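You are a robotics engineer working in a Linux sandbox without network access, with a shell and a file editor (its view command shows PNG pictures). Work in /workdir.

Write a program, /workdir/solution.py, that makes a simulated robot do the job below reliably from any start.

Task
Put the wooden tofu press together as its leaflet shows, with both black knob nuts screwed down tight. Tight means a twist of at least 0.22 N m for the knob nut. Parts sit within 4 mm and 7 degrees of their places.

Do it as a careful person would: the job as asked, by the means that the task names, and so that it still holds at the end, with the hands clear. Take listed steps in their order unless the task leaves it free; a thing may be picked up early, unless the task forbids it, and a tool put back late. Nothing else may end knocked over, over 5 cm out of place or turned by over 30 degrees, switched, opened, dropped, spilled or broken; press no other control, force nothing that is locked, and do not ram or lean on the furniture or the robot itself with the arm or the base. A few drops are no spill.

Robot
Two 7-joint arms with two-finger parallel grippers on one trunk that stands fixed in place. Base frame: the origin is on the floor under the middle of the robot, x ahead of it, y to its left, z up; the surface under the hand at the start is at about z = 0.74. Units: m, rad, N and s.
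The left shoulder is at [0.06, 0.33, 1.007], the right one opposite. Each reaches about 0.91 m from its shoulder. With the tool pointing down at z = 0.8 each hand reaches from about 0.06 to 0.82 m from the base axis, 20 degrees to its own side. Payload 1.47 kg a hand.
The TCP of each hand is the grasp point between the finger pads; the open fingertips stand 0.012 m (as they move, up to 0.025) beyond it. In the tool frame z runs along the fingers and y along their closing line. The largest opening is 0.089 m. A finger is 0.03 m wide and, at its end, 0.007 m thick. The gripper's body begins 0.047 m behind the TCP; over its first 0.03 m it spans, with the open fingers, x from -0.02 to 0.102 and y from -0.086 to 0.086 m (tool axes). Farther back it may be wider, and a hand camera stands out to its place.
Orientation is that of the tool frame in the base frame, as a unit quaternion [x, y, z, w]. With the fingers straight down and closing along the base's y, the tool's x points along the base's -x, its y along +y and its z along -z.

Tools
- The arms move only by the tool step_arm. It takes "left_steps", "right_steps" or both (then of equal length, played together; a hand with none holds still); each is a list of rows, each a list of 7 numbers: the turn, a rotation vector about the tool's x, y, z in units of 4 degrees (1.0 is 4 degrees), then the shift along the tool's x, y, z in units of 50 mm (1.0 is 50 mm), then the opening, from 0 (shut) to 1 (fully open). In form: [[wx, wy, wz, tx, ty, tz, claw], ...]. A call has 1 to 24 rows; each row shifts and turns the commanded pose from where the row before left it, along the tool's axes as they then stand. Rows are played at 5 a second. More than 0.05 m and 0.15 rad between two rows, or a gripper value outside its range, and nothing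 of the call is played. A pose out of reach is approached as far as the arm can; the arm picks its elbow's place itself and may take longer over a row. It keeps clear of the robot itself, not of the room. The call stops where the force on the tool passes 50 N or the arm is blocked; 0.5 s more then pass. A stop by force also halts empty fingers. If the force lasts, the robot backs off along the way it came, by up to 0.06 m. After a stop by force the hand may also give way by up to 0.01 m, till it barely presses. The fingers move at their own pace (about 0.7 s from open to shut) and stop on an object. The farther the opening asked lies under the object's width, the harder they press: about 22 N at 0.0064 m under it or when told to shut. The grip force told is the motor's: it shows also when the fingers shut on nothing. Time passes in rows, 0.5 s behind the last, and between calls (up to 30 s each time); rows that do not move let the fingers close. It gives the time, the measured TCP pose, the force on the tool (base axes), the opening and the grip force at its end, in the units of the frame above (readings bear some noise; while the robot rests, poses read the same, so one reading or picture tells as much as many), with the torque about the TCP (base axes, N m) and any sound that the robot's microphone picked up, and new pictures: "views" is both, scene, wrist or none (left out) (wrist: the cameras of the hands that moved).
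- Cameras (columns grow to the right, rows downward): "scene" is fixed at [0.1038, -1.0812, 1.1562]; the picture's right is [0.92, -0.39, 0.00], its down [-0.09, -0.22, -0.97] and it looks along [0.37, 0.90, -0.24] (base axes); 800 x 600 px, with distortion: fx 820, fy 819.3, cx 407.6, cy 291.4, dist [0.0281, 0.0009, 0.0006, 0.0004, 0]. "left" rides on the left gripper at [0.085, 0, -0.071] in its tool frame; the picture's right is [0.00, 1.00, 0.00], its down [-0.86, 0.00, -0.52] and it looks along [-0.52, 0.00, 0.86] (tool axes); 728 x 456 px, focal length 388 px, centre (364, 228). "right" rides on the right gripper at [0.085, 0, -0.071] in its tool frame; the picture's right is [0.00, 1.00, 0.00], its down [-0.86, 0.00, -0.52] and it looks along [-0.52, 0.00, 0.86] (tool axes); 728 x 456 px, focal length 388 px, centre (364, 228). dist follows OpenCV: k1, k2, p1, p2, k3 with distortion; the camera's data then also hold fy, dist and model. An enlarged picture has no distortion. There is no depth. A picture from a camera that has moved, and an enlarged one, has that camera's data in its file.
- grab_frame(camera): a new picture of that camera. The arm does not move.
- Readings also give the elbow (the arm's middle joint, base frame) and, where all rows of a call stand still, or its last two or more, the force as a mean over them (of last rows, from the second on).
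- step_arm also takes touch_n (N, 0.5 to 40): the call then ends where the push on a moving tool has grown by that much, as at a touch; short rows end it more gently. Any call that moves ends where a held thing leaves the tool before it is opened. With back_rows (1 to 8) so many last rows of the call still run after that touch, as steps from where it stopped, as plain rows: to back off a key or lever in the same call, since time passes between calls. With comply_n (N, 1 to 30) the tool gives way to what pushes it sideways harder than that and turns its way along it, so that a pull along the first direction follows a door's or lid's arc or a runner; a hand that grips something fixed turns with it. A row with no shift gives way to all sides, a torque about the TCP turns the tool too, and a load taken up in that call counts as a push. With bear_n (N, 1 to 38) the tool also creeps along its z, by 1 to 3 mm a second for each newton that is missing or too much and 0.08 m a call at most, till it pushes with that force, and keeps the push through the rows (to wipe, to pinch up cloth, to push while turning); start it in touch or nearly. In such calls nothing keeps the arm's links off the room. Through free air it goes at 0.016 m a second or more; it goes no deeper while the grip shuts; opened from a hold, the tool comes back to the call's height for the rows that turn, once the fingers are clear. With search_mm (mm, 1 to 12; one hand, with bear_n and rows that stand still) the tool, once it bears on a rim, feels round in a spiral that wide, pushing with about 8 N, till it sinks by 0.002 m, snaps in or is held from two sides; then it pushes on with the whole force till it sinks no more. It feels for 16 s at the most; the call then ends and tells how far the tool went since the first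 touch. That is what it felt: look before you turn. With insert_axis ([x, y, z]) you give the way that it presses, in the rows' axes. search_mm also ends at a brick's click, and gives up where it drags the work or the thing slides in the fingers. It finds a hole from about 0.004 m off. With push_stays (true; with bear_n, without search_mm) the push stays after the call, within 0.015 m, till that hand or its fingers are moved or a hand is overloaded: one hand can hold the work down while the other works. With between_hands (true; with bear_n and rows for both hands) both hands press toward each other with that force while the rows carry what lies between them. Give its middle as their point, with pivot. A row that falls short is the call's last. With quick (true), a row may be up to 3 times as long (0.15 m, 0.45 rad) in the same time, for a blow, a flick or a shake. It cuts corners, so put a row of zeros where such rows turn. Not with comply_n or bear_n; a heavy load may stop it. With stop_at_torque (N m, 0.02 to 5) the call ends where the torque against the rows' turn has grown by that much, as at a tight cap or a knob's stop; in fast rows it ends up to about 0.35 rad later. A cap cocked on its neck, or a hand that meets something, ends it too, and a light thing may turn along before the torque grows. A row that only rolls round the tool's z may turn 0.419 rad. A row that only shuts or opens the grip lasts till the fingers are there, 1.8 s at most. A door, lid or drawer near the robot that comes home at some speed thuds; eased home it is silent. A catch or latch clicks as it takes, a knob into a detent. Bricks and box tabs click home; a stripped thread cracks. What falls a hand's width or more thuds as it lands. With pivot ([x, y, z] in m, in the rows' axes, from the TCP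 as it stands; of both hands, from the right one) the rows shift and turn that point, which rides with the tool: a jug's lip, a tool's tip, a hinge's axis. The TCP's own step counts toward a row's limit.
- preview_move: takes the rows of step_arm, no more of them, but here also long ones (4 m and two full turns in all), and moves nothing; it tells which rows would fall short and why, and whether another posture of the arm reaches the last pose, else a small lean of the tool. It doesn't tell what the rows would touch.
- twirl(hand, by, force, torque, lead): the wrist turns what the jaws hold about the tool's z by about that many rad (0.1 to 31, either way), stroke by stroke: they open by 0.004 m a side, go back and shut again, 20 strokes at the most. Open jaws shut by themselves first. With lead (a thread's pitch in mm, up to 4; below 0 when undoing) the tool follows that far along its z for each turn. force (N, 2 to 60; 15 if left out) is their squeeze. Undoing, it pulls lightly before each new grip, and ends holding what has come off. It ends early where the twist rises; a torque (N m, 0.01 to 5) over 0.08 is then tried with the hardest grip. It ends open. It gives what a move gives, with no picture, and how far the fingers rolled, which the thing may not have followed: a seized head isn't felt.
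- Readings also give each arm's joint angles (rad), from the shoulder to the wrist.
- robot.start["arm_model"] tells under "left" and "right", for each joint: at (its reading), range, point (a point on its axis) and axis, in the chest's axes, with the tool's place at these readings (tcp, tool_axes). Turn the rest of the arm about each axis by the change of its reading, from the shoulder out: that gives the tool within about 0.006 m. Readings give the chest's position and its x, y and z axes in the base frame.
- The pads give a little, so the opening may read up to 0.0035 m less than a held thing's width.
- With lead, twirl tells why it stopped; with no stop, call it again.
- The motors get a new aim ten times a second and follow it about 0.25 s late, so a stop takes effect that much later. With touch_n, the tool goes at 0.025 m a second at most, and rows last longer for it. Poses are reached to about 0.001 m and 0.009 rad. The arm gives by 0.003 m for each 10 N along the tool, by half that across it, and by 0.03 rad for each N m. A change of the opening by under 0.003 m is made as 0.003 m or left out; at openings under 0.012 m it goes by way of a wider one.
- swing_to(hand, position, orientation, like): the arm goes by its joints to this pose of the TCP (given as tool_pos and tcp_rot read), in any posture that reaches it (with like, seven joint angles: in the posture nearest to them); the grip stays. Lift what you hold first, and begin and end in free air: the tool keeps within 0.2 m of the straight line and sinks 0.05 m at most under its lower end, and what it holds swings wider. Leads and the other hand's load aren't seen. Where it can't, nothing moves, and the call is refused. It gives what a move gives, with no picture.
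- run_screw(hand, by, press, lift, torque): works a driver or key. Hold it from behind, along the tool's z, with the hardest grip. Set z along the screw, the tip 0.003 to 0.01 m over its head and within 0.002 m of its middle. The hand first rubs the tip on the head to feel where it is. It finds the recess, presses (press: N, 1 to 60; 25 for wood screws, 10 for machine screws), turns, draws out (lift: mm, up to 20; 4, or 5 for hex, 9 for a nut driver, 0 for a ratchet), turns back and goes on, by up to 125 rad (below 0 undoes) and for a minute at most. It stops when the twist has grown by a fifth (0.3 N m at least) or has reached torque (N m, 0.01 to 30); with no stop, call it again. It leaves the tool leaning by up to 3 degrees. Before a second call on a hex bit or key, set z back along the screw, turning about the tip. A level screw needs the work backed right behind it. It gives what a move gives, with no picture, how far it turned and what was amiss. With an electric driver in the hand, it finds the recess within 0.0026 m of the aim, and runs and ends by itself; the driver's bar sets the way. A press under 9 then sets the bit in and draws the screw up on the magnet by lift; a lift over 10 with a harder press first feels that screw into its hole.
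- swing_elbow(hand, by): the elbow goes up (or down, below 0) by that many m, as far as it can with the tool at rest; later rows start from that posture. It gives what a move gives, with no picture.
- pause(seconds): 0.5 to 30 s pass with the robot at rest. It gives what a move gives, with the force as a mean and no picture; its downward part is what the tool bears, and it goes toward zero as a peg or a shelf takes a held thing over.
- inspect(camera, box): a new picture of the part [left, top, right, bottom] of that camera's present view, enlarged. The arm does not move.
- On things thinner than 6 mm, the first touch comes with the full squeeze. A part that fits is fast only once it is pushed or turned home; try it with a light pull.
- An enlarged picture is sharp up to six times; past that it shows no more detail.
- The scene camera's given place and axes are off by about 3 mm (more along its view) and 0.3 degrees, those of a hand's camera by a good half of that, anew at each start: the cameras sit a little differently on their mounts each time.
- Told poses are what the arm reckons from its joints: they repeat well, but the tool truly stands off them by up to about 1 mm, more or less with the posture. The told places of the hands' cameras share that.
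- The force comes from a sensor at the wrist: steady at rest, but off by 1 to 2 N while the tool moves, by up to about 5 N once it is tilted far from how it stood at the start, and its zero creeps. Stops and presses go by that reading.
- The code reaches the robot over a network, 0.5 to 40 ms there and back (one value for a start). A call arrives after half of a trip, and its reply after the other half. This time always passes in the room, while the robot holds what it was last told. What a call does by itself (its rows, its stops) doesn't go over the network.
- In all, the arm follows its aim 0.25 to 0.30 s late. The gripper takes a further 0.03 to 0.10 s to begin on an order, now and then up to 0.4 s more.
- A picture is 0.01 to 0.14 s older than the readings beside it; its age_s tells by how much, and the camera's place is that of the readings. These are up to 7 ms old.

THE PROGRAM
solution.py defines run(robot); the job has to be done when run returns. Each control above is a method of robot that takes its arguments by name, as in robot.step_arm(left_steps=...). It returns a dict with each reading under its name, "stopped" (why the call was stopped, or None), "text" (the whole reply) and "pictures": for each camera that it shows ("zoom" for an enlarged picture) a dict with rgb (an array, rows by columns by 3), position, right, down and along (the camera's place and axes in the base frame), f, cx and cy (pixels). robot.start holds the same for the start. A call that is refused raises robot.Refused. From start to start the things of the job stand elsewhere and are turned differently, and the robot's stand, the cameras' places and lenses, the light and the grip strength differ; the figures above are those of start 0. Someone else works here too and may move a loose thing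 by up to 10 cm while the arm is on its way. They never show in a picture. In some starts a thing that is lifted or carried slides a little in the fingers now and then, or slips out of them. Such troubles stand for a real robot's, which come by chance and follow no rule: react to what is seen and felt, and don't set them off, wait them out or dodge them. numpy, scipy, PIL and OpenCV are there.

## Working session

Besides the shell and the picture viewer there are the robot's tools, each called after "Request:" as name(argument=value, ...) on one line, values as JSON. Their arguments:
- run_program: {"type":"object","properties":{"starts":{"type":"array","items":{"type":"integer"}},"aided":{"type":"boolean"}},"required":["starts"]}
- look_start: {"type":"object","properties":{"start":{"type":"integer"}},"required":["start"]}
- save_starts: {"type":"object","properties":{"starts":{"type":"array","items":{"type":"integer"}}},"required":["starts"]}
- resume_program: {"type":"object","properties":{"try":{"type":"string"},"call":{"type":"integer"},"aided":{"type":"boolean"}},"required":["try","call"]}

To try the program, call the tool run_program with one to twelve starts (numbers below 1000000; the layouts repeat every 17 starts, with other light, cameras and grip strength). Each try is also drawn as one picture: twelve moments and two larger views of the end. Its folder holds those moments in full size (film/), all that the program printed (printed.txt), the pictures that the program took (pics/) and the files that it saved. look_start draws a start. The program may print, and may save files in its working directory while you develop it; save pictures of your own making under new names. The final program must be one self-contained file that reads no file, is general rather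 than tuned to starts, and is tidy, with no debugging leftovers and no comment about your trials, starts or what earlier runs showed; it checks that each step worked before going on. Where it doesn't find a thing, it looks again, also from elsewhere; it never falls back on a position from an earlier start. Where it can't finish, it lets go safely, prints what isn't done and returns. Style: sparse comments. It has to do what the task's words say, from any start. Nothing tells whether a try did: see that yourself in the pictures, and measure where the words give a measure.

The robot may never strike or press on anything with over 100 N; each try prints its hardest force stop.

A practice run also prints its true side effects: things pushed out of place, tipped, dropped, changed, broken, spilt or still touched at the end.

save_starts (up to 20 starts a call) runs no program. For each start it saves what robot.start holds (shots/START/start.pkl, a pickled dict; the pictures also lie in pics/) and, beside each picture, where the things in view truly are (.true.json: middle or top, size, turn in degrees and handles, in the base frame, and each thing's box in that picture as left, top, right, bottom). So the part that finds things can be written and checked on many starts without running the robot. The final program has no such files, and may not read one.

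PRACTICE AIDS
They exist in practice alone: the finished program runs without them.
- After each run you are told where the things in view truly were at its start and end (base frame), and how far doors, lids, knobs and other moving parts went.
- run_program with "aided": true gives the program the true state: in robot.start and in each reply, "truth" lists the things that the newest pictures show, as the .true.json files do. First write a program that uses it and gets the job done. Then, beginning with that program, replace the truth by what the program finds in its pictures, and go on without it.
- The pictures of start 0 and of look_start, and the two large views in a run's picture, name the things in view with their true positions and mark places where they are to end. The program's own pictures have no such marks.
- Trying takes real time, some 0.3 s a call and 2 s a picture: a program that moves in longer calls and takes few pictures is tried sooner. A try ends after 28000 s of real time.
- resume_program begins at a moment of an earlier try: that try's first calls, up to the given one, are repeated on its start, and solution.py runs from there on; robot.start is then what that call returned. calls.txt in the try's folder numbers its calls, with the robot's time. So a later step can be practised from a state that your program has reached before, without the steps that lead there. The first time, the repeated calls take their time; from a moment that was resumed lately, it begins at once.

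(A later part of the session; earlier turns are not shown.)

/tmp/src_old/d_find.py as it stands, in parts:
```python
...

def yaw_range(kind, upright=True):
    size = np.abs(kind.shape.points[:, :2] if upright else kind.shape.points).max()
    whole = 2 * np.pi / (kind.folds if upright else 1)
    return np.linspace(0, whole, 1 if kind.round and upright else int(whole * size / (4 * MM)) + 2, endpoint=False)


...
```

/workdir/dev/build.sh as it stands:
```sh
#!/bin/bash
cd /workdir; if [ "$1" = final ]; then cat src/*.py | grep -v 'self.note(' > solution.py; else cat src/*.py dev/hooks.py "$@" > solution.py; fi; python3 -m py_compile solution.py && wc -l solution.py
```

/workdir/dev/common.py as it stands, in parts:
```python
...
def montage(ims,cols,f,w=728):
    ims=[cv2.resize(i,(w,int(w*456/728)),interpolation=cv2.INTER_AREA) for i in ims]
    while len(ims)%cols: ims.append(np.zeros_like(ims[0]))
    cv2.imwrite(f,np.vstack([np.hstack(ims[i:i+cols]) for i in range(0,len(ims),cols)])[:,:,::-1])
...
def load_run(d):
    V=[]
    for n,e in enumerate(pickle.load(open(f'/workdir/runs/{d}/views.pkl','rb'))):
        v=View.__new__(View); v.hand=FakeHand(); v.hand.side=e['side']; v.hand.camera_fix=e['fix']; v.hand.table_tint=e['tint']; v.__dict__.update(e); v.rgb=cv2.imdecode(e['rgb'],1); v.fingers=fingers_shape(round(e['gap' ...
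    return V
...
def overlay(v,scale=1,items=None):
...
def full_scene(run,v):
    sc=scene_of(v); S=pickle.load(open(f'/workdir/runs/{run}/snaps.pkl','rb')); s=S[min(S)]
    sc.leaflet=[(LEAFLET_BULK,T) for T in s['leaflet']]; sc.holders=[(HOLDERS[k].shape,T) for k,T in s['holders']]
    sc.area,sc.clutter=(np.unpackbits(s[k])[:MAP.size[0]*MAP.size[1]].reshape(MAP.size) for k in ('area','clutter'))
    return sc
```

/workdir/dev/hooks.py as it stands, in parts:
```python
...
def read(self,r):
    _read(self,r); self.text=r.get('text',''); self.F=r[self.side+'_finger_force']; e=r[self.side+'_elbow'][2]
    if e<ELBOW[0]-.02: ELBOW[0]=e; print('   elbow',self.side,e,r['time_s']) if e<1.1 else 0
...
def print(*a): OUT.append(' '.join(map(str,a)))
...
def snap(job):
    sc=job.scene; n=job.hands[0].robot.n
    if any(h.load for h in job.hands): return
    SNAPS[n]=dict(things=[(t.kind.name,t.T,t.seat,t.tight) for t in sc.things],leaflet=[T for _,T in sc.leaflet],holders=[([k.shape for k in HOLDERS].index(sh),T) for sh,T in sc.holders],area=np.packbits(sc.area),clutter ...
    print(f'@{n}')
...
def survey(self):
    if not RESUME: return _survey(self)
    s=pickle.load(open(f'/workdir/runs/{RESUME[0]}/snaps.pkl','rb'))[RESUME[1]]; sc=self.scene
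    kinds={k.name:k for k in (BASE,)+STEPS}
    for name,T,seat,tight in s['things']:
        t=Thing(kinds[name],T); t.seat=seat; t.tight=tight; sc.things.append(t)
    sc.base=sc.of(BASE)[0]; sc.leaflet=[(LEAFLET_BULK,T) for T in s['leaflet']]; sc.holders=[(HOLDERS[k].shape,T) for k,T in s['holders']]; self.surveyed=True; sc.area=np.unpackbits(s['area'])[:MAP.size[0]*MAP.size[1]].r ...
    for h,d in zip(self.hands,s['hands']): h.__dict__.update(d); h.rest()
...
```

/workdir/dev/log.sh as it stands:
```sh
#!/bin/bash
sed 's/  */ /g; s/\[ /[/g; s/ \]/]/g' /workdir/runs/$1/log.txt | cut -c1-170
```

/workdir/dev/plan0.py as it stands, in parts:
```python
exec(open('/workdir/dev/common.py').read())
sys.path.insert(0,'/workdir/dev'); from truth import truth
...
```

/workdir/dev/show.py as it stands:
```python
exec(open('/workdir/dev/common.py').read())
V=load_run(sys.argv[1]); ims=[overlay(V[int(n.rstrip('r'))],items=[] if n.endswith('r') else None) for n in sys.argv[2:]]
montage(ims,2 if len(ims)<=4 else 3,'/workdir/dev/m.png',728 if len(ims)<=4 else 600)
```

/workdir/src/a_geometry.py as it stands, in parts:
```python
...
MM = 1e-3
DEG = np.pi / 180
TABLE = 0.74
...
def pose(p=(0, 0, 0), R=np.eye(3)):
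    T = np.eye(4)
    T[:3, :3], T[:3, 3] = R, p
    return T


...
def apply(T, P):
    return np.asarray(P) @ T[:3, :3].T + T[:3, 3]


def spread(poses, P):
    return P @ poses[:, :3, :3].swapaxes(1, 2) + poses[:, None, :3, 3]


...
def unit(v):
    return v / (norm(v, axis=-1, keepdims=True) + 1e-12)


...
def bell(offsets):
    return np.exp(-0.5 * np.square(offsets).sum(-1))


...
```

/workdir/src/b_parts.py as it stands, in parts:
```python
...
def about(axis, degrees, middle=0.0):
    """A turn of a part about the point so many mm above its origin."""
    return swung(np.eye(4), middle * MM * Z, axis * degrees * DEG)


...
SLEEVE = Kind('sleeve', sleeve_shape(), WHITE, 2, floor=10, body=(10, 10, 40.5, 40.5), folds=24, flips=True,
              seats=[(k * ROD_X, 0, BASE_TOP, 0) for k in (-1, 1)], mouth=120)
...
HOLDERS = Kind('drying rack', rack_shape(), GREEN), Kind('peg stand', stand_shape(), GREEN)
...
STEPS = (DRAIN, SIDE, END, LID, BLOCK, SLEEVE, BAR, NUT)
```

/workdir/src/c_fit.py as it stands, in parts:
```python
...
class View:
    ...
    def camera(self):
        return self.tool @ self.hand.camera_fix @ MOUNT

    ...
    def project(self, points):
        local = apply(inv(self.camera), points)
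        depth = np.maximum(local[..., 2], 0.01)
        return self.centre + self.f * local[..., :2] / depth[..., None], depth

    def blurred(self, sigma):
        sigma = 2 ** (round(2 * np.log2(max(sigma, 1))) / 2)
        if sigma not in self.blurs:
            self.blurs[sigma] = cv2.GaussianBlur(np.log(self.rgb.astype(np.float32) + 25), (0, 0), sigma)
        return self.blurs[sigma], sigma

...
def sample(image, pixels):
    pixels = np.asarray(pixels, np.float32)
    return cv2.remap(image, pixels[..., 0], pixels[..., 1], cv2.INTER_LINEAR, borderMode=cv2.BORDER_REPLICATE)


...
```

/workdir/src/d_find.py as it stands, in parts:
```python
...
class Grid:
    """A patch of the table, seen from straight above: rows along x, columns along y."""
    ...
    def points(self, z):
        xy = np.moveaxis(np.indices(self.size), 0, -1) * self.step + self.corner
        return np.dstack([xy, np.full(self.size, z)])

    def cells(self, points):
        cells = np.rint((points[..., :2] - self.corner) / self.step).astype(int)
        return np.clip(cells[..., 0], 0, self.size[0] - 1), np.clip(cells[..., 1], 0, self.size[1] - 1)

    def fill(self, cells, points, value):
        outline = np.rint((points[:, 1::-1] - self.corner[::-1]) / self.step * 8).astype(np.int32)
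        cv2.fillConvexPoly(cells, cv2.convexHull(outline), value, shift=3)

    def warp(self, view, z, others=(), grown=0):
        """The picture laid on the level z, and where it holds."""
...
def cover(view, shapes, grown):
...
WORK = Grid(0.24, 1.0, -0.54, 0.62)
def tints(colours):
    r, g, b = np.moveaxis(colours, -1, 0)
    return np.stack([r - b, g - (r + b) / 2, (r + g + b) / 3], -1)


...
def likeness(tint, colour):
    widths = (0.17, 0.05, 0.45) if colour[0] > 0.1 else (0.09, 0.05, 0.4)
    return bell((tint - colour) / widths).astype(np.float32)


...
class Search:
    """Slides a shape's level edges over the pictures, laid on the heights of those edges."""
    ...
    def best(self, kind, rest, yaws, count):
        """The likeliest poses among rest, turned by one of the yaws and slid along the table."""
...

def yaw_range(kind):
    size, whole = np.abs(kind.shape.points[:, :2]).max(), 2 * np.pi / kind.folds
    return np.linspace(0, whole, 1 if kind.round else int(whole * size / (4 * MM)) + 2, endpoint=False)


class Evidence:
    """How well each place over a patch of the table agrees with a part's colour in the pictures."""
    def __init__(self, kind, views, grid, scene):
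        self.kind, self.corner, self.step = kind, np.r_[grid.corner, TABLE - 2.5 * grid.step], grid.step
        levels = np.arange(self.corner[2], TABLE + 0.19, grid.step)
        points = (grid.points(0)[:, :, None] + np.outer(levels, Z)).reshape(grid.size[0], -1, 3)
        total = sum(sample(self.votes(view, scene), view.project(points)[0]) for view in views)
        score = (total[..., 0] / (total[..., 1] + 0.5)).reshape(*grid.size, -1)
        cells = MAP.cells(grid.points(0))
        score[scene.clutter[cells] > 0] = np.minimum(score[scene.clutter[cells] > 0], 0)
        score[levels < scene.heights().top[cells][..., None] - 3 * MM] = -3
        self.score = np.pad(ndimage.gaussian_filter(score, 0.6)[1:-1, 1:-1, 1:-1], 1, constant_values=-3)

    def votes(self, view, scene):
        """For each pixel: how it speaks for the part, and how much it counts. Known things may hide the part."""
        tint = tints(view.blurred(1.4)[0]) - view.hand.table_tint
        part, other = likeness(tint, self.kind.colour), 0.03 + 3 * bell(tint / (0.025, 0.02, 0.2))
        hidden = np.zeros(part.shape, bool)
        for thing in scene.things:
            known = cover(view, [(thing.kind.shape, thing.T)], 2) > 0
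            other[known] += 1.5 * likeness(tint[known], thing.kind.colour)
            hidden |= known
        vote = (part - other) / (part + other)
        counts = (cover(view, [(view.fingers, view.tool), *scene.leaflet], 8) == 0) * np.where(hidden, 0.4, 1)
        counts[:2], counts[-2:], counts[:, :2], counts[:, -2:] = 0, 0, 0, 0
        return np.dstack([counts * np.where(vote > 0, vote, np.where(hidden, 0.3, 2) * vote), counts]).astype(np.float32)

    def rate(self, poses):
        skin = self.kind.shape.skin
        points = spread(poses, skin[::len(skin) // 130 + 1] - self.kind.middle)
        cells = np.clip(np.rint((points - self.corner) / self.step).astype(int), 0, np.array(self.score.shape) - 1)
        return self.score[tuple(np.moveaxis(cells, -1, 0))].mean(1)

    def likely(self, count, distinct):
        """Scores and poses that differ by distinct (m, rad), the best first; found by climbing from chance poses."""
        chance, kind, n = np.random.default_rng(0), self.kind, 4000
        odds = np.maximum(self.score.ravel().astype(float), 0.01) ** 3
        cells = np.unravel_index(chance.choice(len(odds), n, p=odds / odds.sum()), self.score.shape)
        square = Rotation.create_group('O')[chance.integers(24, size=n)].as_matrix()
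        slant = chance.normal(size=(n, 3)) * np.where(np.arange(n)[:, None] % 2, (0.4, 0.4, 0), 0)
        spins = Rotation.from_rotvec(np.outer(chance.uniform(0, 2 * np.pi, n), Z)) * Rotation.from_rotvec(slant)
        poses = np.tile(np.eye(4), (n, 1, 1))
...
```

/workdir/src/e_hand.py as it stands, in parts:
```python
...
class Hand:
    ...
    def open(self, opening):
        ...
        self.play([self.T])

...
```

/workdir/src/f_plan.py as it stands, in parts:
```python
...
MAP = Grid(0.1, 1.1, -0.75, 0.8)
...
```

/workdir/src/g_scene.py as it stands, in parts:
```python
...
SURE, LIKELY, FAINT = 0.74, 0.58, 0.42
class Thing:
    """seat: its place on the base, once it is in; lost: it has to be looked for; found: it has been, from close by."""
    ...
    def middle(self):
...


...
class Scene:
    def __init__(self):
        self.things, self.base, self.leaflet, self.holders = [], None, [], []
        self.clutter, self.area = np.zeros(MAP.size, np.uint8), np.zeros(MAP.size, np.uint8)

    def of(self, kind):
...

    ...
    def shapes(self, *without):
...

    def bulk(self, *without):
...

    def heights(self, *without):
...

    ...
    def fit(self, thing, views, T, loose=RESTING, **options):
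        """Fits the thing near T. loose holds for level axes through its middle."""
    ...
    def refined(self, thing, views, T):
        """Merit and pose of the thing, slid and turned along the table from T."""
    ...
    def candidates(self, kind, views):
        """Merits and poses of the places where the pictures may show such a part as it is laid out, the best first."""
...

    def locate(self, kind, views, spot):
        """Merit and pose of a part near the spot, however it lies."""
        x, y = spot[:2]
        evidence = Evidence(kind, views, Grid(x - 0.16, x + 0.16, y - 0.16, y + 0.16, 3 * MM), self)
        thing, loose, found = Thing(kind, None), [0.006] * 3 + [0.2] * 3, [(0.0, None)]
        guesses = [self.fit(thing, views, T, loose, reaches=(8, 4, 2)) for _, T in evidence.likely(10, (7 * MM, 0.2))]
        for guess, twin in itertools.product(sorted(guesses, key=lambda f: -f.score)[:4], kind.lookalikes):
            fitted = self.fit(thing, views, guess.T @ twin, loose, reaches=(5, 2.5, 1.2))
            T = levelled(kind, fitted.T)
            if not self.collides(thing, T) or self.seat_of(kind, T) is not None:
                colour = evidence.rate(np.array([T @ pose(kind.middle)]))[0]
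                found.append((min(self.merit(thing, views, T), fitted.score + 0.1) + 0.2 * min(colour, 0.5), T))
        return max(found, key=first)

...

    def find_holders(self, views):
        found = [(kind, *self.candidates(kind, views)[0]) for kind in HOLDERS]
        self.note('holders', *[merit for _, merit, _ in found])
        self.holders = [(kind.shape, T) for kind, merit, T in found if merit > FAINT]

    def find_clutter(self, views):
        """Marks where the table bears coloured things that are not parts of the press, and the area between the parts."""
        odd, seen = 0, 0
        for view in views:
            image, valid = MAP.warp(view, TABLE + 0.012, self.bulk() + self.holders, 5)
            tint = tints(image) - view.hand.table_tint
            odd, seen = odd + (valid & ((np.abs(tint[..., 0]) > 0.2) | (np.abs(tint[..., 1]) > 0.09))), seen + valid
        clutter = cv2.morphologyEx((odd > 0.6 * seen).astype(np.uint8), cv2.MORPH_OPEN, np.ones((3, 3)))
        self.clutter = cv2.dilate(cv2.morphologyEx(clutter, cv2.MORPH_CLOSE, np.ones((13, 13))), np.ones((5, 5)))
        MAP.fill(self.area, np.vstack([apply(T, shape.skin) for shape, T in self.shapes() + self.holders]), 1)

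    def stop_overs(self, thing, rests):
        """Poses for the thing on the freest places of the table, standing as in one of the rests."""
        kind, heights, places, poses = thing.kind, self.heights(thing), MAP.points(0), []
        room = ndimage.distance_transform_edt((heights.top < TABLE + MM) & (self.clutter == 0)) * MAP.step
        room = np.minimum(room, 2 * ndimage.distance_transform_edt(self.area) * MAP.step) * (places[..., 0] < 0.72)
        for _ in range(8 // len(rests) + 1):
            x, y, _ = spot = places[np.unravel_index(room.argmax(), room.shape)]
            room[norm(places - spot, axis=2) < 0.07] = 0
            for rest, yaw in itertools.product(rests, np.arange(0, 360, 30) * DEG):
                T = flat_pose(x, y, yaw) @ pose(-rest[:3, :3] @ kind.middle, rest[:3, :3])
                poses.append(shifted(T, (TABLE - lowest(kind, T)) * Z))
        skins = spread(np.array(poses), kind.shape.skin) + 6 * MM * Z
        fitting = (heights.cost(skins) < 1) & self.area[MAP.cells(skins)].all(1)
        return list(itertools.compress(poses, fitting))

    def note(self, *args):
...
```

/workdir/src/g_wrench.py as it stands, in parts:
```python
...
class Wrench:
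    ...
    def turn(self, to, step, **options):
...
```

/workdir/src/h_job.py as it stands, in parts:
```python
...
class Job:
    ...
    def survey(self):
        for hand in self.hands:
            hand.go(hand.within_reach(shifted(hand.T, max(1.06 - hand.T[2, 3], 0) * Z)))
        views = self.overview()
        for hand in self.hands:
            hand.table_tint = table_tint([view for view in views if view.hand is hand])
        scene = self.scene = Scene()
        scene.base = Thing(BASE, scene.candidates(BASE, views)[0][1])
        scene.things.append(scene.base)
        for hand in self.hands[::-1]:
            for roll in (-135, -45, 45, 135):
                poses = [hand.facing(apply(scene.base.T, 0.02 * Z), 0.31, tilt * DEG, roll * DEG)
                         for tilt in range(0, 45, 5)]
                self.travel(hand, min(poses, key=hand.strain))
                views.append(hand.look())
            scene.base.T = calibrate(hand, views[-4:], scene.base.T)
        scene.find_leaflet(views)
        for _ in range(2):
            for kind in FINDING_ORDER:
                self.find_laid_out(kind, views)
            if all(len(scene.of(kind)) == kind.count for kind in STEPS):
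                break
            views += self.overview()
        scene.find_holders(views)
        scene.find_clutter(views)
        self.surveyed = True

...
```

```bash
cd /workdir; cat > dev/brief.sh <<'E'
#!/bin/bash
/workdir/dev/log.sh $1 | grep -v '^ v[0-9]\|elbow\|^ nut v' | sed 's/ b 0\.[0-9]* 0\.[0-9]* [0-9]*//g; s/array(//g' | cut -c1-130
E
chmod +x dev/brief.sh; dev/brief.sh 030_start6 | head -12; dev/brief.sh 030_start9 | head -120
```

```text
 h 0.64 0.91
@80
PLAN drain board [496.96 373.32 749.] 0 left cost 2.9 tilt 5 lean 0 tip [14. 0. 11.]
 refined v12 drain board 0.95 [0.79 -1.04 0.22] gap 0.0509 F19.7
 FAIL left [522. 328. 940.] goal [720. 138. 939.] [275. 117.] [-0.06 -0.02 0.09 2.15 -0.07 0.98 0.93] reach 0.623 []
Trouble: INJECTED drain board at [532. 339. 916.] h 0.036 0.87
 spots drain board [411.2, 209.5, 769.2] [411.8, 145.7, 779.1] [412.1, 82.1, 799.9] [0.69, 0.69, 0.69]
 located v19 drain board 0.47 ([391., 231., 768.]), [0.03, 0.97, -0.25]))
 FAIL right [416. -594. 1098.] goal [413. -595. 1094.] [5. 1.] [0.33 -0.2 -0.86 1.8 -0.16 1.47 0.13] reach 0.495 []
Trouble: the right arm did not get through (None) h 0.62 0.89
 spots drain board [369.8, 28.3, 751.1] [493.7, 344.5, 864.7] [364.9, -16.1, 793.2] [0.62, 0.6, 0.59]
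 located v27 drain board 0.31 ([380., 24., 767.]), [-0.01, -0.98, -0.19]))
 h 0.61 0.88
@74
PLAN drain board [486.6 346.53 749.] 0 left cost 2.9 tilt 0 lean 0 tip [22. 0. 11.]
 refined v12 drain board 0.96 [0.6 -0.06 0.43] gap 0.0513 F27.9
 FAIL left [539. 223. 824.] goal [697. 111. 824.] [194. 10.] [0. 0.28 0.22 2.14 -0.1 0.72 -1.5] reach 0.601 []
Trouble: INJECTED drain board at [534. 202. 799.]
 refined v17 cross bar 0.82 [0.22 -0.27 0.21]
 doubt cross bar 0.8 h 0.15 0.87
 spots drain board [349.4, 24.5, 837.7] [343.0, 30.1, 777.3] [0.69, 0.68]
 located v20 drain board 0.28 ([339., 88., 781.]), [-0.3 , -0.95, 0.01]))
 located v23 drain board 1.05 ([539., 202., 749.]), [0., 0., 1.]))
@158
PLAN drain board [539.49 201.91 749.] 0 left cost 3.4 tilt 0 lean 0 tip [22. 0. 11.]
 refined v24 drain board 0.96 [1.76 -1.29 -0.02] gap 0.0513 F28.0
 IN v27 0.96 n344 [0.1 -0.2 -1.5] [-0.5 0.1 0.1]
@193
PLAN side board [714.5 327.87 779.] 1 left cost 0.7 tilt 10 lean 0 tip [14. 0. 38.]
 refined v28 side board 0.98 [0.58 -0.46 0.08] gap 0.012 F27.9
Trouble: INJECTED side board at [715. 329. 810.]
 refined v35 end board 0.71 [0.41 -0.39 -0.09]
 doubt end board 0.7
 refined v36 sleeve 0.85 [0.99 0.54 0.]
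 doubt sleeve 0.9 h 0.64 0.81
 spots side board [710.9, 440.5, 835.4] [719.5, 395.8, 886.6] [776.7, 430.7, 843.0] [0.62, 0.61, 0.61]
 located v39 side board 0.67 ([725., 361., 780.]), [0., 0., -1.]))
 located v41 side board 1.05 ([714., 325., 780.]), [0., 0., 1.]))
@290
PLAN side board [714.07 324.7 780.] 1 left cost 0.7 tilt 10 lean 0 tip [-14. 0. 38.]
 refined v42 side board 0.96 [-0.56 0.12 -0.01] gap 0.012 F27.5
 IN v45 0.97 n155 [-0.4 -0. 0.6] [-0.1 0.8 -0.]
@320
PLAN side board [668.18 339.65 779.] 0 left cost 1.4 tilt 15 lean 0 tip [22. 0. 38.]
 refined v46 side board 0.99 [-0.53 -0.31 0.15] gap 0.012 F28.2
 FAIL left [684. 311. 963.] goal [715. 100. 962.] [213. 9.] [-0.07 0.62 0.02 1.2 0.24 1.4 1.25] reach 0.632 []
Trouble: INJECTED side board at [677. 283. 932.] h 0.82 0.83
 spots side board [771.3, 446.5, 861.6] [522.1, 443.9, 863.5] [700.5, 453.6, 843.8] [0.62, 0.62, 0.62]
 located v53 side board 0.73 ([698., 322., 847.]), [1., 0., -0.]))
 located v55 side board 0.97 ([682., 270., 793.]), [-0., -0., 1.]))
@391
PLAN side board [681.83 269.94 793.] 0 left cost 1.5 tilt 10 lean 0 tip [32. 0. 38.]
 refined v56 side board 0.97 [0.08 1.22 0.01] gap 0.012 F28.1
 FAIL left [690. 306. 962.] goal [690. 306. 963.] [1. 0.] [0.05 0.64 -0.11 1.17 0.23 1.4 1.21] reach 0.601 ['stopped in row 4 (lef
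Trouble: the side board slipped out of the fingers h 0.75 0.87
 spots side board [704.8, 454.6, 889.7] [424.2, 444.9, 844.4] [356.6, 51.2, 827.4] [0.65, 0.63, 0.62]
 located v63 side board 0.53 ([695., 336., 842.]), [-0.98, -0.16, -0.15]))
 located v65 side board 1.04 ([691., 295., 793.]), [0., -0., 1.]))
@458
PLAN side board [691.19 294.71 793.] 0 left cost 1.4 tilt 10 lean 0 tip [22. 0. 38.]
 refined v66 side board 0.98 [-1.39 0.72 0.07] gap 0.012 F28.1
 IN v69 0.94 n210 [0.4 -0. 0.2] [0.2 -0. -0.3]
@488
PLAN end board [609.98 302.63 774.] 0 left cost 4.1 tilt 25 lean 0 tip [0. 0. 39.]
 refined v70 end board 0.93 [-0.45 0.47 0.09] gap 0.0099 F28.1
 FAIL left [625. 241. 899.] goal [665. 25. 900.] [219. 74.] [-0.23 0.39 0.32 1.79 0.26 0.95 -1.41] reach 0.521 []
Trouble: INJECTED end board at [625. 234. 863.]
 refined v75 end board 0.72 [0.08 0.4 -0.26]
 doubt end board 0.7 h 0.84 0.82
 spots end board [671.6, 403.4, 877.6] [731.9, 390.8, 890.7] [667.8, 441.1, 829.8] [0.63, 0.62, 0.62]
 located v78 end board 0.21 ([555., 458., 901.]), [-0.94, -0.18, 0.3]))
 located v81 end board 1.01 ([609., 200., 774.]), [1., -0., 0.]))
@577
PLAN end board [634.63 399.99 774.] 0 left cost 4.1 tilt 25 lean 0 tip [0. 0. 13.]
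 refined v82 end board 0.94 [1.46 -1.02 0.2] gap 0.0099 F28.3
 FAIL left [631. 390. 872.] goal [631. 391. 894.] [23. 0.] [0.41 0.43 -0.43 1.87 -0.35 0.8 1.58] reach 0.484 []
Trouble: INJECTED end board at [634. 401. 837.] h 0.84 0.85
 spots end board [720.8, 439.1, 873.3] [477.7, 453.5, 861.8] [430.0, 463.4, 898.6] [0.64, 0.63, 0.63]
 located v89 end board 0.89 ([639., 420., 775.]), [-0., 0., -1.]))
 located v91 end board 0.99 ([639., 420., 775.]), [-0., -0., 1.]))
@649
PLAN end board [639.13 420.21 775.] 1 left cost 4.1 tilt 25 lean 0 tip [0. 0. 13.]
 refined v92 end board 0.95 [0.76 -0.58 0.06] gap 0.0099 F28.1
 IN v95 0.94 n202 [2.6 -0.2 -2.4] [1.9 -0.2 0.3]
@677
PLAN end board [608.77 199.93 773.5] 0 right cost 8.7 tilt 55 lean 0 tip [6. 0. 39.]
 refined v96 end board 0.92 [-0. -1.13 -0.]
 IN v99 0.96 n148 [0.4 -0.6 1.] [0.3 0.4 -0.1]
@711
PLAN lid [561.38 -214.33 765.] 0 right cost 2.8 tilt 25 lean 0 tip [0. 6. 22.]
 refined v100 lid 0.91 [-1.09 0.58 0.21] gap 0.0481 F28.0
 IN v103 0.84 n164 [0.4 0.6 0.6] [-1. -0.2 -0.1]
@741
PLAN pressing block [840.96 -166.95 753.] 0 right cost 4.3 tilt 30 lean 0 tip [6. 0. 13.]
 refined v104 pressing block 0.82 [-1.86 1.14 0.] gap 0.0368 F27.8
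 IN v107 0.75 n106 [0.5 0.1 0.5] [-0.1 0.1 0.]
@768
PLAN sleeve [676.5 -176.06 790.5] 0 right cost 2.9 tilt 10 lean 0 tip [0. 0. 24.]
 refined v108 sleeve 0.84 [-1.62 -0.2 0.] gap 0.0191 F27.7
 FAIL right [671. -175. 894.] goal [670. -176. 983.] [89. 0.] [0.19 0.48 0.08 1.65 -0.12 0.84 0.33] reach 0.553 []
Trouble: INJECTED sleeve at [674. -176. 852.] h 0.76 0.53
 spots sleeve [312.6, 28.7, 874.3] [0.72]
 located v115 sleeve 0.48 ([262., -101., 856.]), [0.33, 0. , -0.94]))
 located v117 sleeve 0.58 ([236., -239., 758.]), [0.99, 0. , -0.13]))
 located v120 sleeve 0.48 ([797., -305., 818.]), [0.8, 0. , -0.6]))
 located v122 sleeve 0.70 ([862., -389., 789.]), [0.52, 0. , 0.85]))
@870
PLAN sleeve [691.9 -113.86 790.5] 1 left cost 4.2 tilt 30 lean 0 tip [6. 0. 32.]
 refined v123 sleeve 0.75 [1.51 -1.09 0.] gap 0.0191 F27.8
 FAIL left [691. -51. 970.] goal [704. 193. 971.] [244. 76.] [0.32 0.68 0.38 1.26 -0.5 0.86 0.52] reach 0.604 []
Trouble: INJECTED sleeve at [694. -51. 941.] h 0.82 0.81
 spots sleeve [351.6, 58.9, 790.8] [321.2, -401.7, 837.3] [313.7, 410.6, 883.7] [0.61, 0.61, 0.61]
 located v130 sleeve 0.40 ([285., -62., 840.]), [0.53, 0. , 0.85]))
 located v133 sleeve 0.40 ([789., -161., 893.]), [0.96, 0. , -0.29]))
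 located v136 sleeve 0.41 ([319., -492., 865.]), [0.24, -0. , 0.97]))
 located v139 sleeve 0.59 ([223., 513., 789.]), [0.98, -0. , 0.17]))
 located v141 sleeve 0.49 ([158., 556., 768.]), [0.88, -0. , 0.47]))
@1000
PLAN sleeve [861.89 -389.37 788.78] 0 right cost 7.0 tilt 24 lean 0 tip [-8. 0. 18.5]
 refined v142 sleeve 0.35 [1.43 1.63 0.45]
Trouble: the fingers met something above the sleeve h 0.84 0.85
 spots sleeve [314.9, 15.5, 801.8] [0.72]
 located v149 sleeve 0.42 ([247., -114., 784.]), [0.74, 0. , 0.67]))
 located v151 sleeve 0.53 ([254., -210., 774.]), [0.96, -0. , 0.28]))
 located v154 sleeve 0.33 ([916., -406., 813.]), [0.55, -0. , -0.84]))
@1091
Trouble: a sleeve is missing
 refined v159 cross bar 0.85 [-0.01 -0.15 0.2]
 doubt cross bar 0.8 h 0.76 0.81
 spots sleeve [313.0, 25.3, 883.3] [0.72]
 located v162 sleeve 0.49 ([234., 145., 781.]), [0.39, -0. , 0.92]))
 located v164 sleeve 0.50 ([285., 236., 862.]), [0.38, 0. , 0.93]))
```

```bash
cd /workdir; dev/brief.sh 030_start6 | sed -n 12,24p; dev/brief.sh 030_start9 | sed -n '121,200p' | grep -v 'spots\|doubt\|refined' | awk '!/located/ || $4>0.55' | head -20; python3 dev/show.py 030_start9 118r 119r 120r 131r 132r 133r
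```

```text
 located v27 drain board 0.31 ([380., 24., 767.]), [-0.01, -0.98, -0.19]))
 located v30 drain board 1.02 ([528., 339., 749.]), [-0., -0., -1.]))
 located v32 drain board 1.00 ([528., 339., 749.]), [-0., 0., -1.]))
@230
Trouble: the drain board lies where neither hand can take it h 0.19 0.93
@258
Trouble: the drain board lies where neither hand can take it
 refined v41 drain board 0.89 [-0.11 -0.48 -0.01]
 doubt drain board 0.9 h 0.053 0.89
@294
Trouble: the drain board lies where neither hand can take it h 0.63 0.89
@319
Trouble: the drain board lies where neither hand can take it
@1156
Trouble: a sleeve is missing h 0.83 0.82
 located v173 sleeve 0.61 ([129., 531., 775.]), [0.91, -0. , 0.41]))
 located v176 sleeve 0.57 ([219., 470., 817.]), [0.31, -0. , 0.95]))
@1295
PLAN sleeve [129.25 530.71 774.8] 0 left cost 4.6 tilt 36 lean 0 tip [6. 0. 32.]
Trouble: the fingers did not close on the sleeve h 0.83 0.85
 FAIL left [244. 326. 966.] goal [139. 559. 966.] [256. 93.] [0.17 -1.13 -0.1 2.83 -0.1 1.44 -0.25] reach 0.265 []
Trouble: the left arm did not get through (None) h 0.73 0.81
@1441
Trouble: a sleeve is missing h 0.83 0.85
 located v210 sleeve 0.61 ([205., 512., 779.]), [1. , -0. , -0.05]))
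 located v212 sleeve 0.67 ([97., 521., 790.]), [0.39, -0. , 0.92]))
 located v215 sleeve 0.60 ([202., 513., 772.]), [1., -0., 0.]))
@1570
PLAN sleeve [96.83 520.61 790.22] 1 left cost 3.9 tilt 28 lean 0 tip [0. 0. 24.]
Trouble: the fingers did not close on the sleeve h 0.85 0.84
@1654
Trouble: a sleeve is missing h 0.75 0.82
@1714
```

View /workdir/dev/m.png

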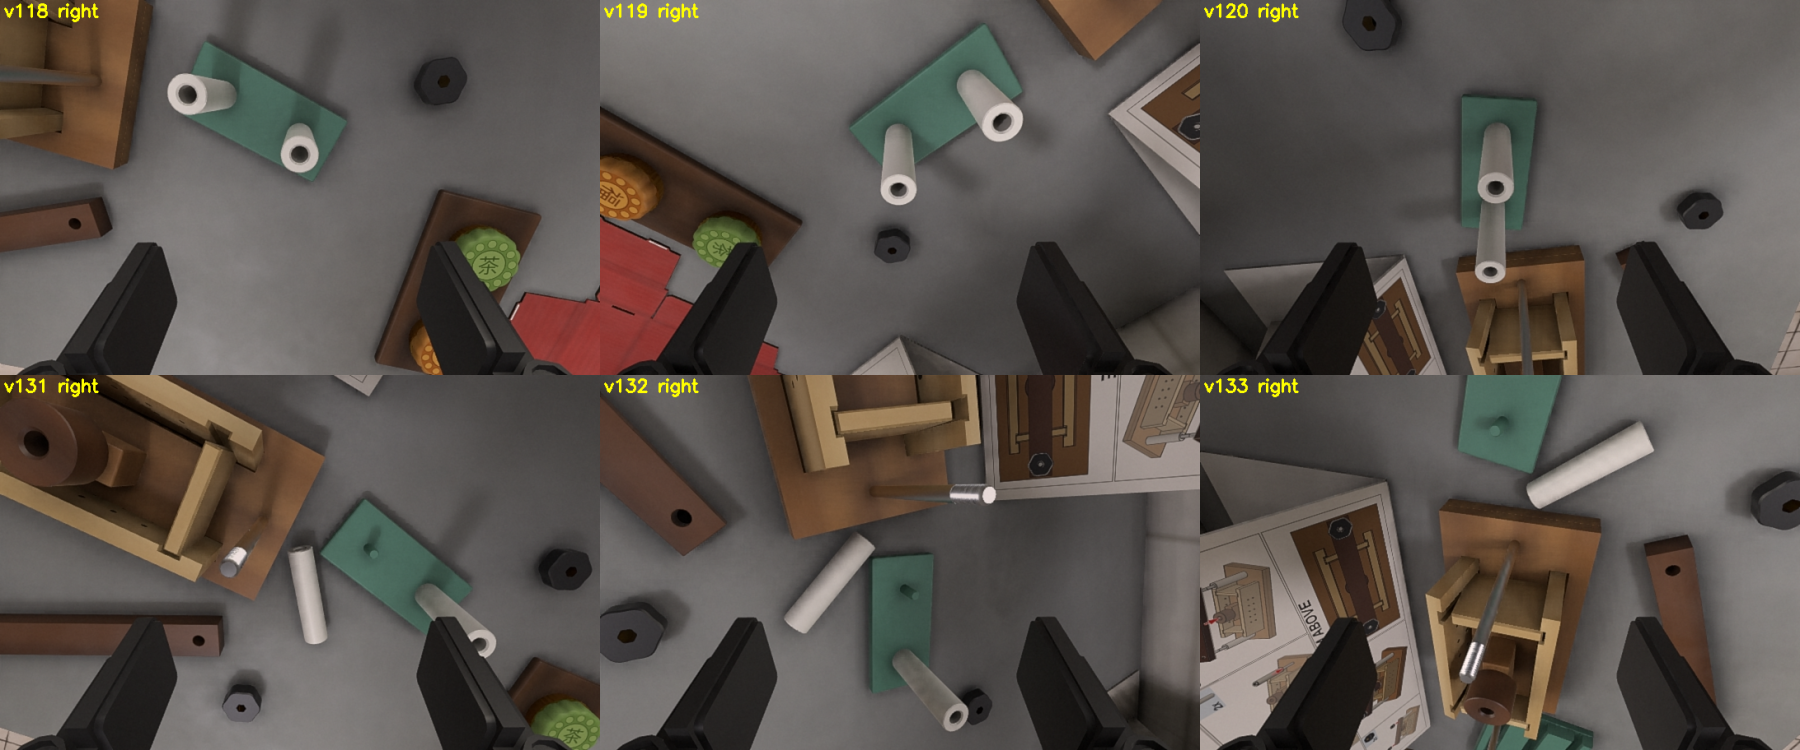

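```bash
cd /workdir; python3 - <<'E'
def sub(f,a,b):
    s=open(f).read(); assert s.count(a)>=1,(f,a); open(f,'w').write(s.replace(a,b))
f='src/g_scene.py'
s=open(f).read()
a=s.index('    def find_holders'); b=s.index('    def stop_overs')
s=s[:a]+'''    def find_holders(self, views):
        for kind in HOLDERS:
            merit, T = self.candidates(kind, views)[0]
            self.note('holders', merit)
            if merit > (LIKELY if any(shape is kind.shape for shape, _ in self.holders) else FAINT):
                self.holders = [(shape, S) for shape, S in self.holders if shape is not kind.shape] + [(kind.shape, T)]

    def map_table(self, views):
        """Marks the area between the parts, the bare top round it, and the coloured things that are not parts."""
        MAP.fill(self.area, np.vstack([apply(T, shape.skin) for shape, T in self.shapes() + self.holders]), 1)
        odd, grey, seen = 0, 0, 0
        for view in views:
            image, valid = MAP.warp(view, TABLE + 0.006, self.bulk() + self.holders, 5)
            off = np.abs(tints(image) - view.hand.table_tint)
            odd = odd + (valid & (off[..., :2] > (0.2, 0.09)).any(2))
            grey, seen = grey + (valid & (off < (0.06, 0.04, 0.5)).all(2)), seen + valid
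        clutter = cv2.morphologyEx((odd > 0.6 * seen).astype(np.uint8), cv2.MORPH_OPEN, np.ones((3, 3)))
        self.clutter = cv2.dilate(cv2.morphologyEx(clutter, cv2.MORPH_CLOSE, np.ones((13, 13))), np.ones((5, 5)))
        patches = ndimage.label(ndimage.binary_opening((grey > 0.5 * seen) | (self.area > 0), iterations=6))[0]
        self.bare = ndimage.binary_fill_holes(patches == np.bincount(patches[self.area > 0]).argmax()) & (self.clutter == 0)

'''+s[b:]
open(f,'w').write(s)
sub(f,"self.clutter, self.area = np.zeros(MAP.size, np.uint8), np.zeros(MAP.size, np.uint8)","self.clutter, self.area, self.bare = np.zeros((3, *MAP.size), np.uint8)")
sub(f,'''        for guess, twin in itertools.product(sorted(guesses, key=lambda f: -f.score)[:4], kind.lookalikes):
            fitted = self.fit(thing, views, guess.T @ twin, loose, reaches=(5, 2.5, 1.2))
''','''        for guess in sorted(guesses, key=lambda f: -f.score)[:4]:
            fitted = max((self.fit(thing, views, guess.T @ twin, loose, reaches=(5, 2.5, 1.2, 0.8))
                          for twin in kind.lookalikes), key=lambda f: (f.score - 0.5) * f.seen)
''')
sub('src/h_job.py','scene.find_clutter(views)','scene.map_table(views)')
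f='src/d_find.py'
sub(f,'''        cells = MAP.cells(grid.points(0))
        score[scene.clutter[cells] > 0] = np.minimum(score[scene.clutter[cells] > 0], 0)
        score[levels < scene.heights().top[cells][..., None] - 3 * MM] = -3
''','''        score[levels < scene.heights().top[MAP.cells(grid.points(0))][..., None] - 3 * MM] = -3
''')
sub(f,'''        counts = (cover(view, [(view.fingers, view.tool), *scene.leaflet], 8) == 0) * np.where(hidden, 0.4, 1)
''','''        counts = (cover(view, [(view.fingers, view.tool), *scene.leaflet], 8) == 0) * np.where(hidden, 0.4, 1)
        counts *= scene.bare[MAP.cells(view.table_points())]
''')
sub('src/c_fit.py','''    def blurred(self''','''    def table_points(self):
        """Where each pixel's ray meets the table."""
        pixels = np.moveaxis(np.indices(self.rgb.shape[:2])[::-1], 0, -1)
        rays = np.dstack([(pixels - self.centre) / self.f, np.ones(self.rgb.shape[:2])]) @ self.camera[:3, :3].T
        return self.camera[:3, 3] + rays * (self.camera[2, 3] - TABLE) / np.maximum(-rays[..., 2:], 0.01)

    def blurred(self''')
sub('dev/hooks.py',"area=np.packbits(sc.area),","area=np.packbits(sc.area),bare=np.packbits(sc.bare),")
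sub('dev/hooks.py',"self.surveyed=True;","self.surveyed=True; sc.bare=np.unpackbits(s.get('bare',s['area']))[:MAP.size[0]*MAP.size[1]].reshape(MAP.size);")
s=open('dev/common.py').read()
s+='''
MAPS={}
def mapped(run,V,n):
    if run not in MAPS:
        k=min(v.n for v in V if len(v.things)==13); H={s:[v for v in V if v.side==s][-1].hand for s in ('left','right')}
        for v in V[:k]: v.hand=H[v.side]
        sc=full_scene(run,V[k]); sc.area[:]=0; sc.map_table(V[:k]); MAPS[run]=sc
    sc=full_scene(run,V[n]); sc.bare=MAPS[run].bare; return sc
'''
open('dev/common.py','w').write(s)
E
cat > dev/x.py <<'E'
exec(open('/workdir/dev/common.py').read())
run='030_start9'; V=load_run(run); ims=[]
for n,T in ((120,pose((.676,-.176,.75))),(133,pose((.636,-.086,.75),turn(Z*34*DEG)@turn(Y*np.pi/2))@pose(-SLEEVE.middle))):
    sc=mapped(run,V,n); views=V[n-2:n+1]; spot=apply(T,SLEEVE.middle); x,y=spot[:2]
    for v in views:
        p=apply(T,SLEEVE.shape.skin); print(np.percentile(tints(sample(v.blurred(1)[0],v.project(p)[0][None])[0])-v.hand.table_tint,[20,50,80],axis=0).T.round(2).tolist())
    ev=Evidence(SLEEVE,views,Grid(x-.16,x+.16,y-.16,y+.16,.003),sc)
    print('true',ev.rate(np.array([T@pose(SLEEVE.middle)])))
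    for s,G in ev.likely(4,(.007,.2)): print(round(s,2),apply(G,SLEEVE.middle)*1e3,G[2,:3])
    for v in views[:2]:
        w=ev.votes(v,sc); ims.append(np.dstack([np.clip(w[...,0],0,1)*255,np.clip(-w[...,0]/2,0,1)*255,(1-w[...,1])*128]).astype(np.uint8))
ims.append(np.dstack([sc.clutter*255,sc.bare*128,sc.area*255]).astype(np.uint8)[::-1,::-1])
montage(ims,3,'/workdir/dev/m.png',600)
E
python3 dev/x.py
```

```text
[[-0.04, 0.02, 0.03], [-0.0, 0.02, 0.08], [-0.18, 0.07, 0.38]]
[[0.0, 0.03, 0.04], [-0.0, 0.01, 0.04], [-0.15, 0.09, 0.22]]
[[0.01, 0.05, 0.06], [0.0, 0.01, 0.04], [-0.28, -0.11, -0.06]]
true [-0.08]
0.18 [ 795.3  -210.4   849.78] [-0.18 -0.8  -0.58]
0.18 [ 788.97 -212.42  855.71] [0.79 0.2  0.58]
0.17 [ 799.49 -210.24  843.93] [-0.05 -0.74 -0.67]
0.17 [ 782.22 -214.26  860.99] [0.72 0.26 0.65]
[[0.03, 0.03, 0.04], [-0.01, -0.0, 0.01], [-0.09, 0.19, 0.32]]
[[0.03, 0.03, 0.04], [-0.0, -0.0, 0.0], [-0.25, 0.11, 0.27]]
[[0.03, 0.03, 0.04], [-0.0, -0.0, 0.01], [-0.08, 0.3, 0.41]]
true [0.07]
0.22 [641.96 -83.6  751.19] [ 0.37  0.93 -0.01]
0.2 [634.82 -86.39 750.24] [ 0. -1. -0.]
0.18 [647.55 -80.18 755.63] [0.4  0.91 0.13]
0.18 [ 673.62 -171.17  793.31] [-0.1  -0.24 -0.96]
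```

View /workdir/dev/m.png

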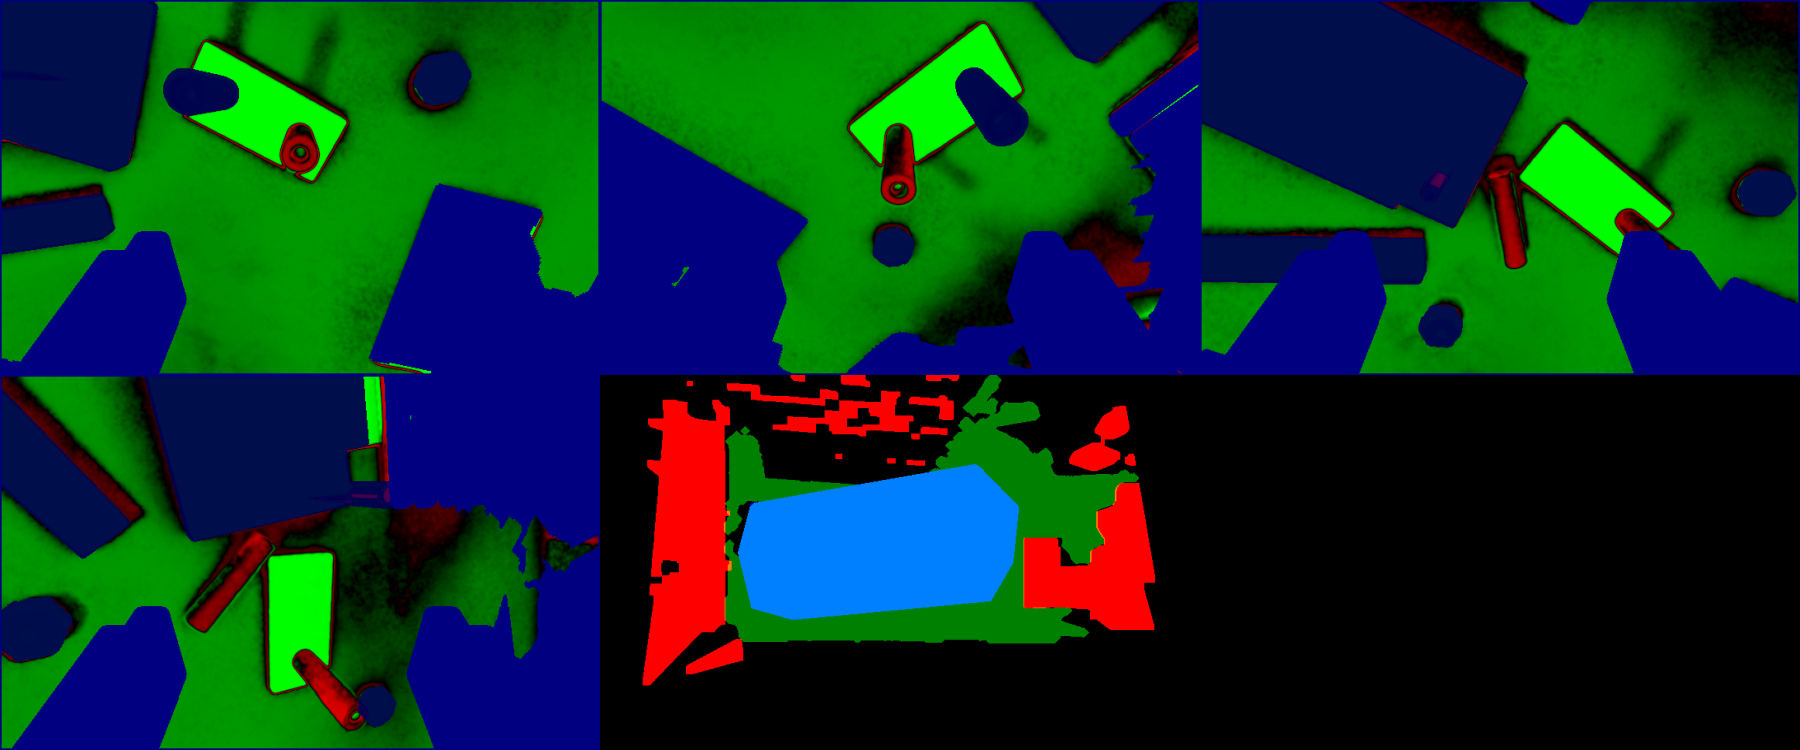

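```bash
cd /workdir; python3 - <<'E'
def sub(f,a,b):
    s=open(f).read(); assert s.count(a)>=1,(f,a); open(f,'w').write(s.replace(a,b))
f='src/d_find.py'
s=open(f).read()
a=s.index('    def votes('); b=s.index('    def likely(')
s=s[:a]+'''    def votes(self, view, scene):
        """For each pixel: how it speaks for the part, and how much it counts. Known things may hide the part."""
        tint = (tints(view.blurred(1.4)[0]) - view.hand.table_tint).astype(np.float32)
        counts = (cover(view, [(view.fingers, view.tool), *scene.leaflet], 8) == 0) * 1.0
        counts *= scene.bare[MAP.cells(view.table_points())]
        counts[:2], counts[-2:], counts[:, :2], counts[:, -2:] = 0, 0, 0, 0
        other, hidden = np.full(counts.shape, 0.03), np.zeros(counts.shape, bool)
        for thing in scene.things:
            known = cover(view, [(thing.kind.shape, thing.T)], 2) > 0
            other[known] += 1.5 * likeness(tint[known], thing.kind.colour)
            hidden |= known
        grey = counts * ~hidden * bell(tint[..., :2] / 0.04) + 1e-3
        shade = cv2.blur(cv2.blur(np.dstack([grey * tint[..., 2], grey]), (101, 101)), (61, 61))
        tint[..., 2] -= shade[..., 0] / shade[..., 1]
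        part = likeness(tint, self.kind.colour)
        other += 3 * bell(tint[..., :2] / (0.03, 0.02)) * bell(tint[..., 2:] / np.where(tint[..., 2:] > 0, 0.12, 0.25))
        vote = (part - other) / (part + other)
        counts[hidden] *= 0.4
        return np.dstack([counts * np.where(vote > 0, vote, np.where(hidden, 0.3, 1.5) * vote), counts]).astype(np.float32)

    def rate(self, poses):
        """Mean agreement a little under the part's skin, for poses of its middle."""
        skin = self.kind.shape.skin - self.kind.middle
        points = spread(poses, skin[::len(skin) // 130 + 1] * (1 - 3 * MM / np.abs(skin).max(0)))
        cells = np.clip(np.rint((points - self.corner) / self.step).astype(int), 0, np.array(self.score.shape) - 1)
        return self.score[tuple(np.moveaxis(cells, -1, 0))].mean(1)

'''+s[b:]
open(f,'w').write(s)
sub(f,'''def yaw_range(kind):
    size, whole = np.abs(kind.shape.points[:, :2]).max(), 2 * np.pi / kind.folds
    return np.linspace(0, whole, 1 if kind.round else int(whole * size / (4 * MM)) + 2, endpoint=False)
''','''def yaw_range(kind, upright=True):
    size, whole = kind.half.max() or np.abs(kind.shape.points).max(), 2 * np.pi / (kind.folds if upright else 2)
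    return np.linspace(0, whole, 1 if kind.round and upright else int(whole * size / (4 * MM)) + 2, endpoint=False)
''')
sub(f,"size, whole = kind.half.max() or np.abs(kind.shape.points).max(), 2 * np.pi / (kind.folds if upright else 2)","size, whole = np.abs(kind.shape.points[:, :3 - upright]).max(), 2 * np.pi / (kind.folds if upright else 2)")
f='src/g_scene.py'
s=open(f).read()
a=s.index('    def locate('); b=s.index('        for guess in sorted(guesses')
s=s[:a]+'''    def guesses(self, kind, views, grid, count):
        """Poses that the edges in the pictures suggest for a part that stands, or for a round one that lies."""
        search, lying = Search(views, grid, self.bulk()), pose((TABLE + kind.half[0]) * Z) @ about(Y, 90)
        found = search.best(kind, pose((TABLE + kind.floor) * Z), yaw_range(kind), count)
        return [T for _, T in found + (search.best(kind, lying, yaw_range(kind, False), count) if kind.round else [])]

    def spots(self, kind, views):
        """Where a part may be, and how likely that is."""
        likely = Evidence(kind, views, Grid(0.3, 0.92, -0.5, 0.52, 5 * MM), self).likely(5, (0.06, np.pi))
        rated = [self.refined(Thing(kind, None), views, T) for T in self.guesses(kind, views, WORK, 3)]
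        found = [(score, apply(T, kind.middle)) for score, T in likely + [(2 * merit - 1, T) for merit, T in rated]]
        return [(score, spot) for score, spot in found if score > 0.15 and self.bare[MAP.cells(spot)]]

    def locate(self, kind, views, spot):
        """Merit and pose of a part near the spot, however it lies."""
        bounds = np.repeat(spot[:2], 2) + (-0.15, 0.15, -0.15, 0.15)
        evidence = Evidence(kind, views, Grid(*bounds, 3 * MM), self)
        thing, loose, found = Thing(kind, None), [0.006] * 3 + [0.2] * 3, [(0.0, None)]
        guesses = [T for _, T in evidence.likely(10, (7 * MM, 0.2))] + self.guesses(kind, views, Grid(*bounds), 2)
        guesses = [self.fit(thing, views, T, loose, reaches=(8, 4, 2)) for T in guesses]
'''+s[b:]
open(f,'w').write(s)
sub(f,"for guess in sorted(guesses, key=lambda f: -f.score)[:4]:","for guess in sorted(guesses, key=lambda f: (0.5 - f.score) * f.seen)[:5]:")
E
cat > dev/loc.py <<'E'
exec(open('/workdir/dev/common.py').read())
# usage: loc.py RUN kind:first-last[:o]...
run=sys.argv[1]; V=load_run(run); ims=[]
for a in sys.argv[2:]:
    k,r=a.split(':')[:2]; kind=[x for x in STEPS if k in x.name][0]; i,j=map(int,r.split('-')); views=V[i:j+1]; sc=mapped(run,V,j); t0=time.time()
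    if a.endswith(':o'):
        if a.count(':')>2 or len(sc.of(kind))==kind.count: sc.things=[t for t in sc.things if t.kind is not kind or t.seat is not None]
        print(a,[(round(float(s),2),(p*1e3).round().tolist()) for s,p in sc.spots(kind,views)],round(time.time()-t0)); continue
    v=views[0]; spot=apply(v.camera,.24*unit(np.array([0,-.15,1])))
    m,T=sc.locate(kind,views,spot); print(a,round(m,2),(apply(T,kind.middle)*1e3).round(1),T[2,:3].round(2),round(time.time()-t0))
    ims.append(overlay(views[0],items=[(kind.shape,T)]))
if ims: montage(ims,3,'/workdir/dev/m.png',600)
E
python3 dev/loc.py 030_start9 sleeve:109-112:o sleeve:124-127:o sleeve:118-120 sleeve:131-133 sleeve:113-115 drain:13-16:o drain:21-23 side:31-34:o side:47-50:o side:37-39 side:51-53 end:71-74:o end:79-81 end:83-86:o end:87-89;  python3 dev/loc.py 030_start6 drain:13-16:o drain:28-30
```

```text
sleeve:109-112:o [(0.41, [675.0, -176.0, 809.0]), (0.74, [674.0, -176.0, 790.0])] 2
sleeve:124-127:o [(0.56, [639.0, -85.0, 753.0]), (0.39, [675.0, -176.0, 823.0]), (0.61, [678.0, -176.0, 790.0]), (0.83, [635.0, -87.0, 750.0])] 2
sleeve:118-120 0.9 [ 675.  -176.4  789.5] [0. 0. 1.] 2
sleeve:131-133 1.06 [635.3 -86.8 750. ] [ 1. -0.  0.] 2
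sleeve:113-115 0.39 [294.4  16.1 855. ] [0. 0. 1.] 2
drain:13-16:o [(0.67, [541.0, 205.0, 760.0]), (0.9, [542.0, 203.0, 749.0]), (0.61, [540.0, 220.0, 749.0]), (0.66, [543.0, 187.0, 749.0])] 2
drain:21-23 1.05 [539.5 201.9 749. ] [0. 0. 1.] 3
side:31-34:o [(0.22, [690.0, 276.0, 794.0]), (0.17, [688.0, 214.0, 805.0])] 3
side:47-50:o [(0.54, [692.0, 293.0, 843.0]), (0.45, [678.0, 260.0, 794.0]), (0.51, [681.0, 271.0, 779.0])] 3
side:37-39 0.89 [713.9 324.6 780. ] [0. 0. 1.] 3
side:51-53 0.73 [698.7 325.6 847. ] [-1. -0.  0.] 3
end:71-74:o [(0.71, [608.0, 199.0, 771.0])] 2
end:79-81 1.01 [608.8 199.9 773.5] [-1. -0. -0.] 2
end:83-86:o [(0.44, [636.0, 411.0, 781.0]), (0.74, [640.0, 421.0, 774.0])] 2
end:87-89 0.9 [639.2 420.4 775. ] [-0.  0. -1.] 2
drain:13-16:o [(0.71, [528.0, 338.0, 751.0]), (0.6, [530.0, 339.0, 749.0]), (0.43, [519.0, 327.0, 749.0]), (0.34, [540.0, 352.0, 749.0])] 2
drain:28-30 0.94 [528.6 339.1 749. ] [0. 0. 1.] 2
```

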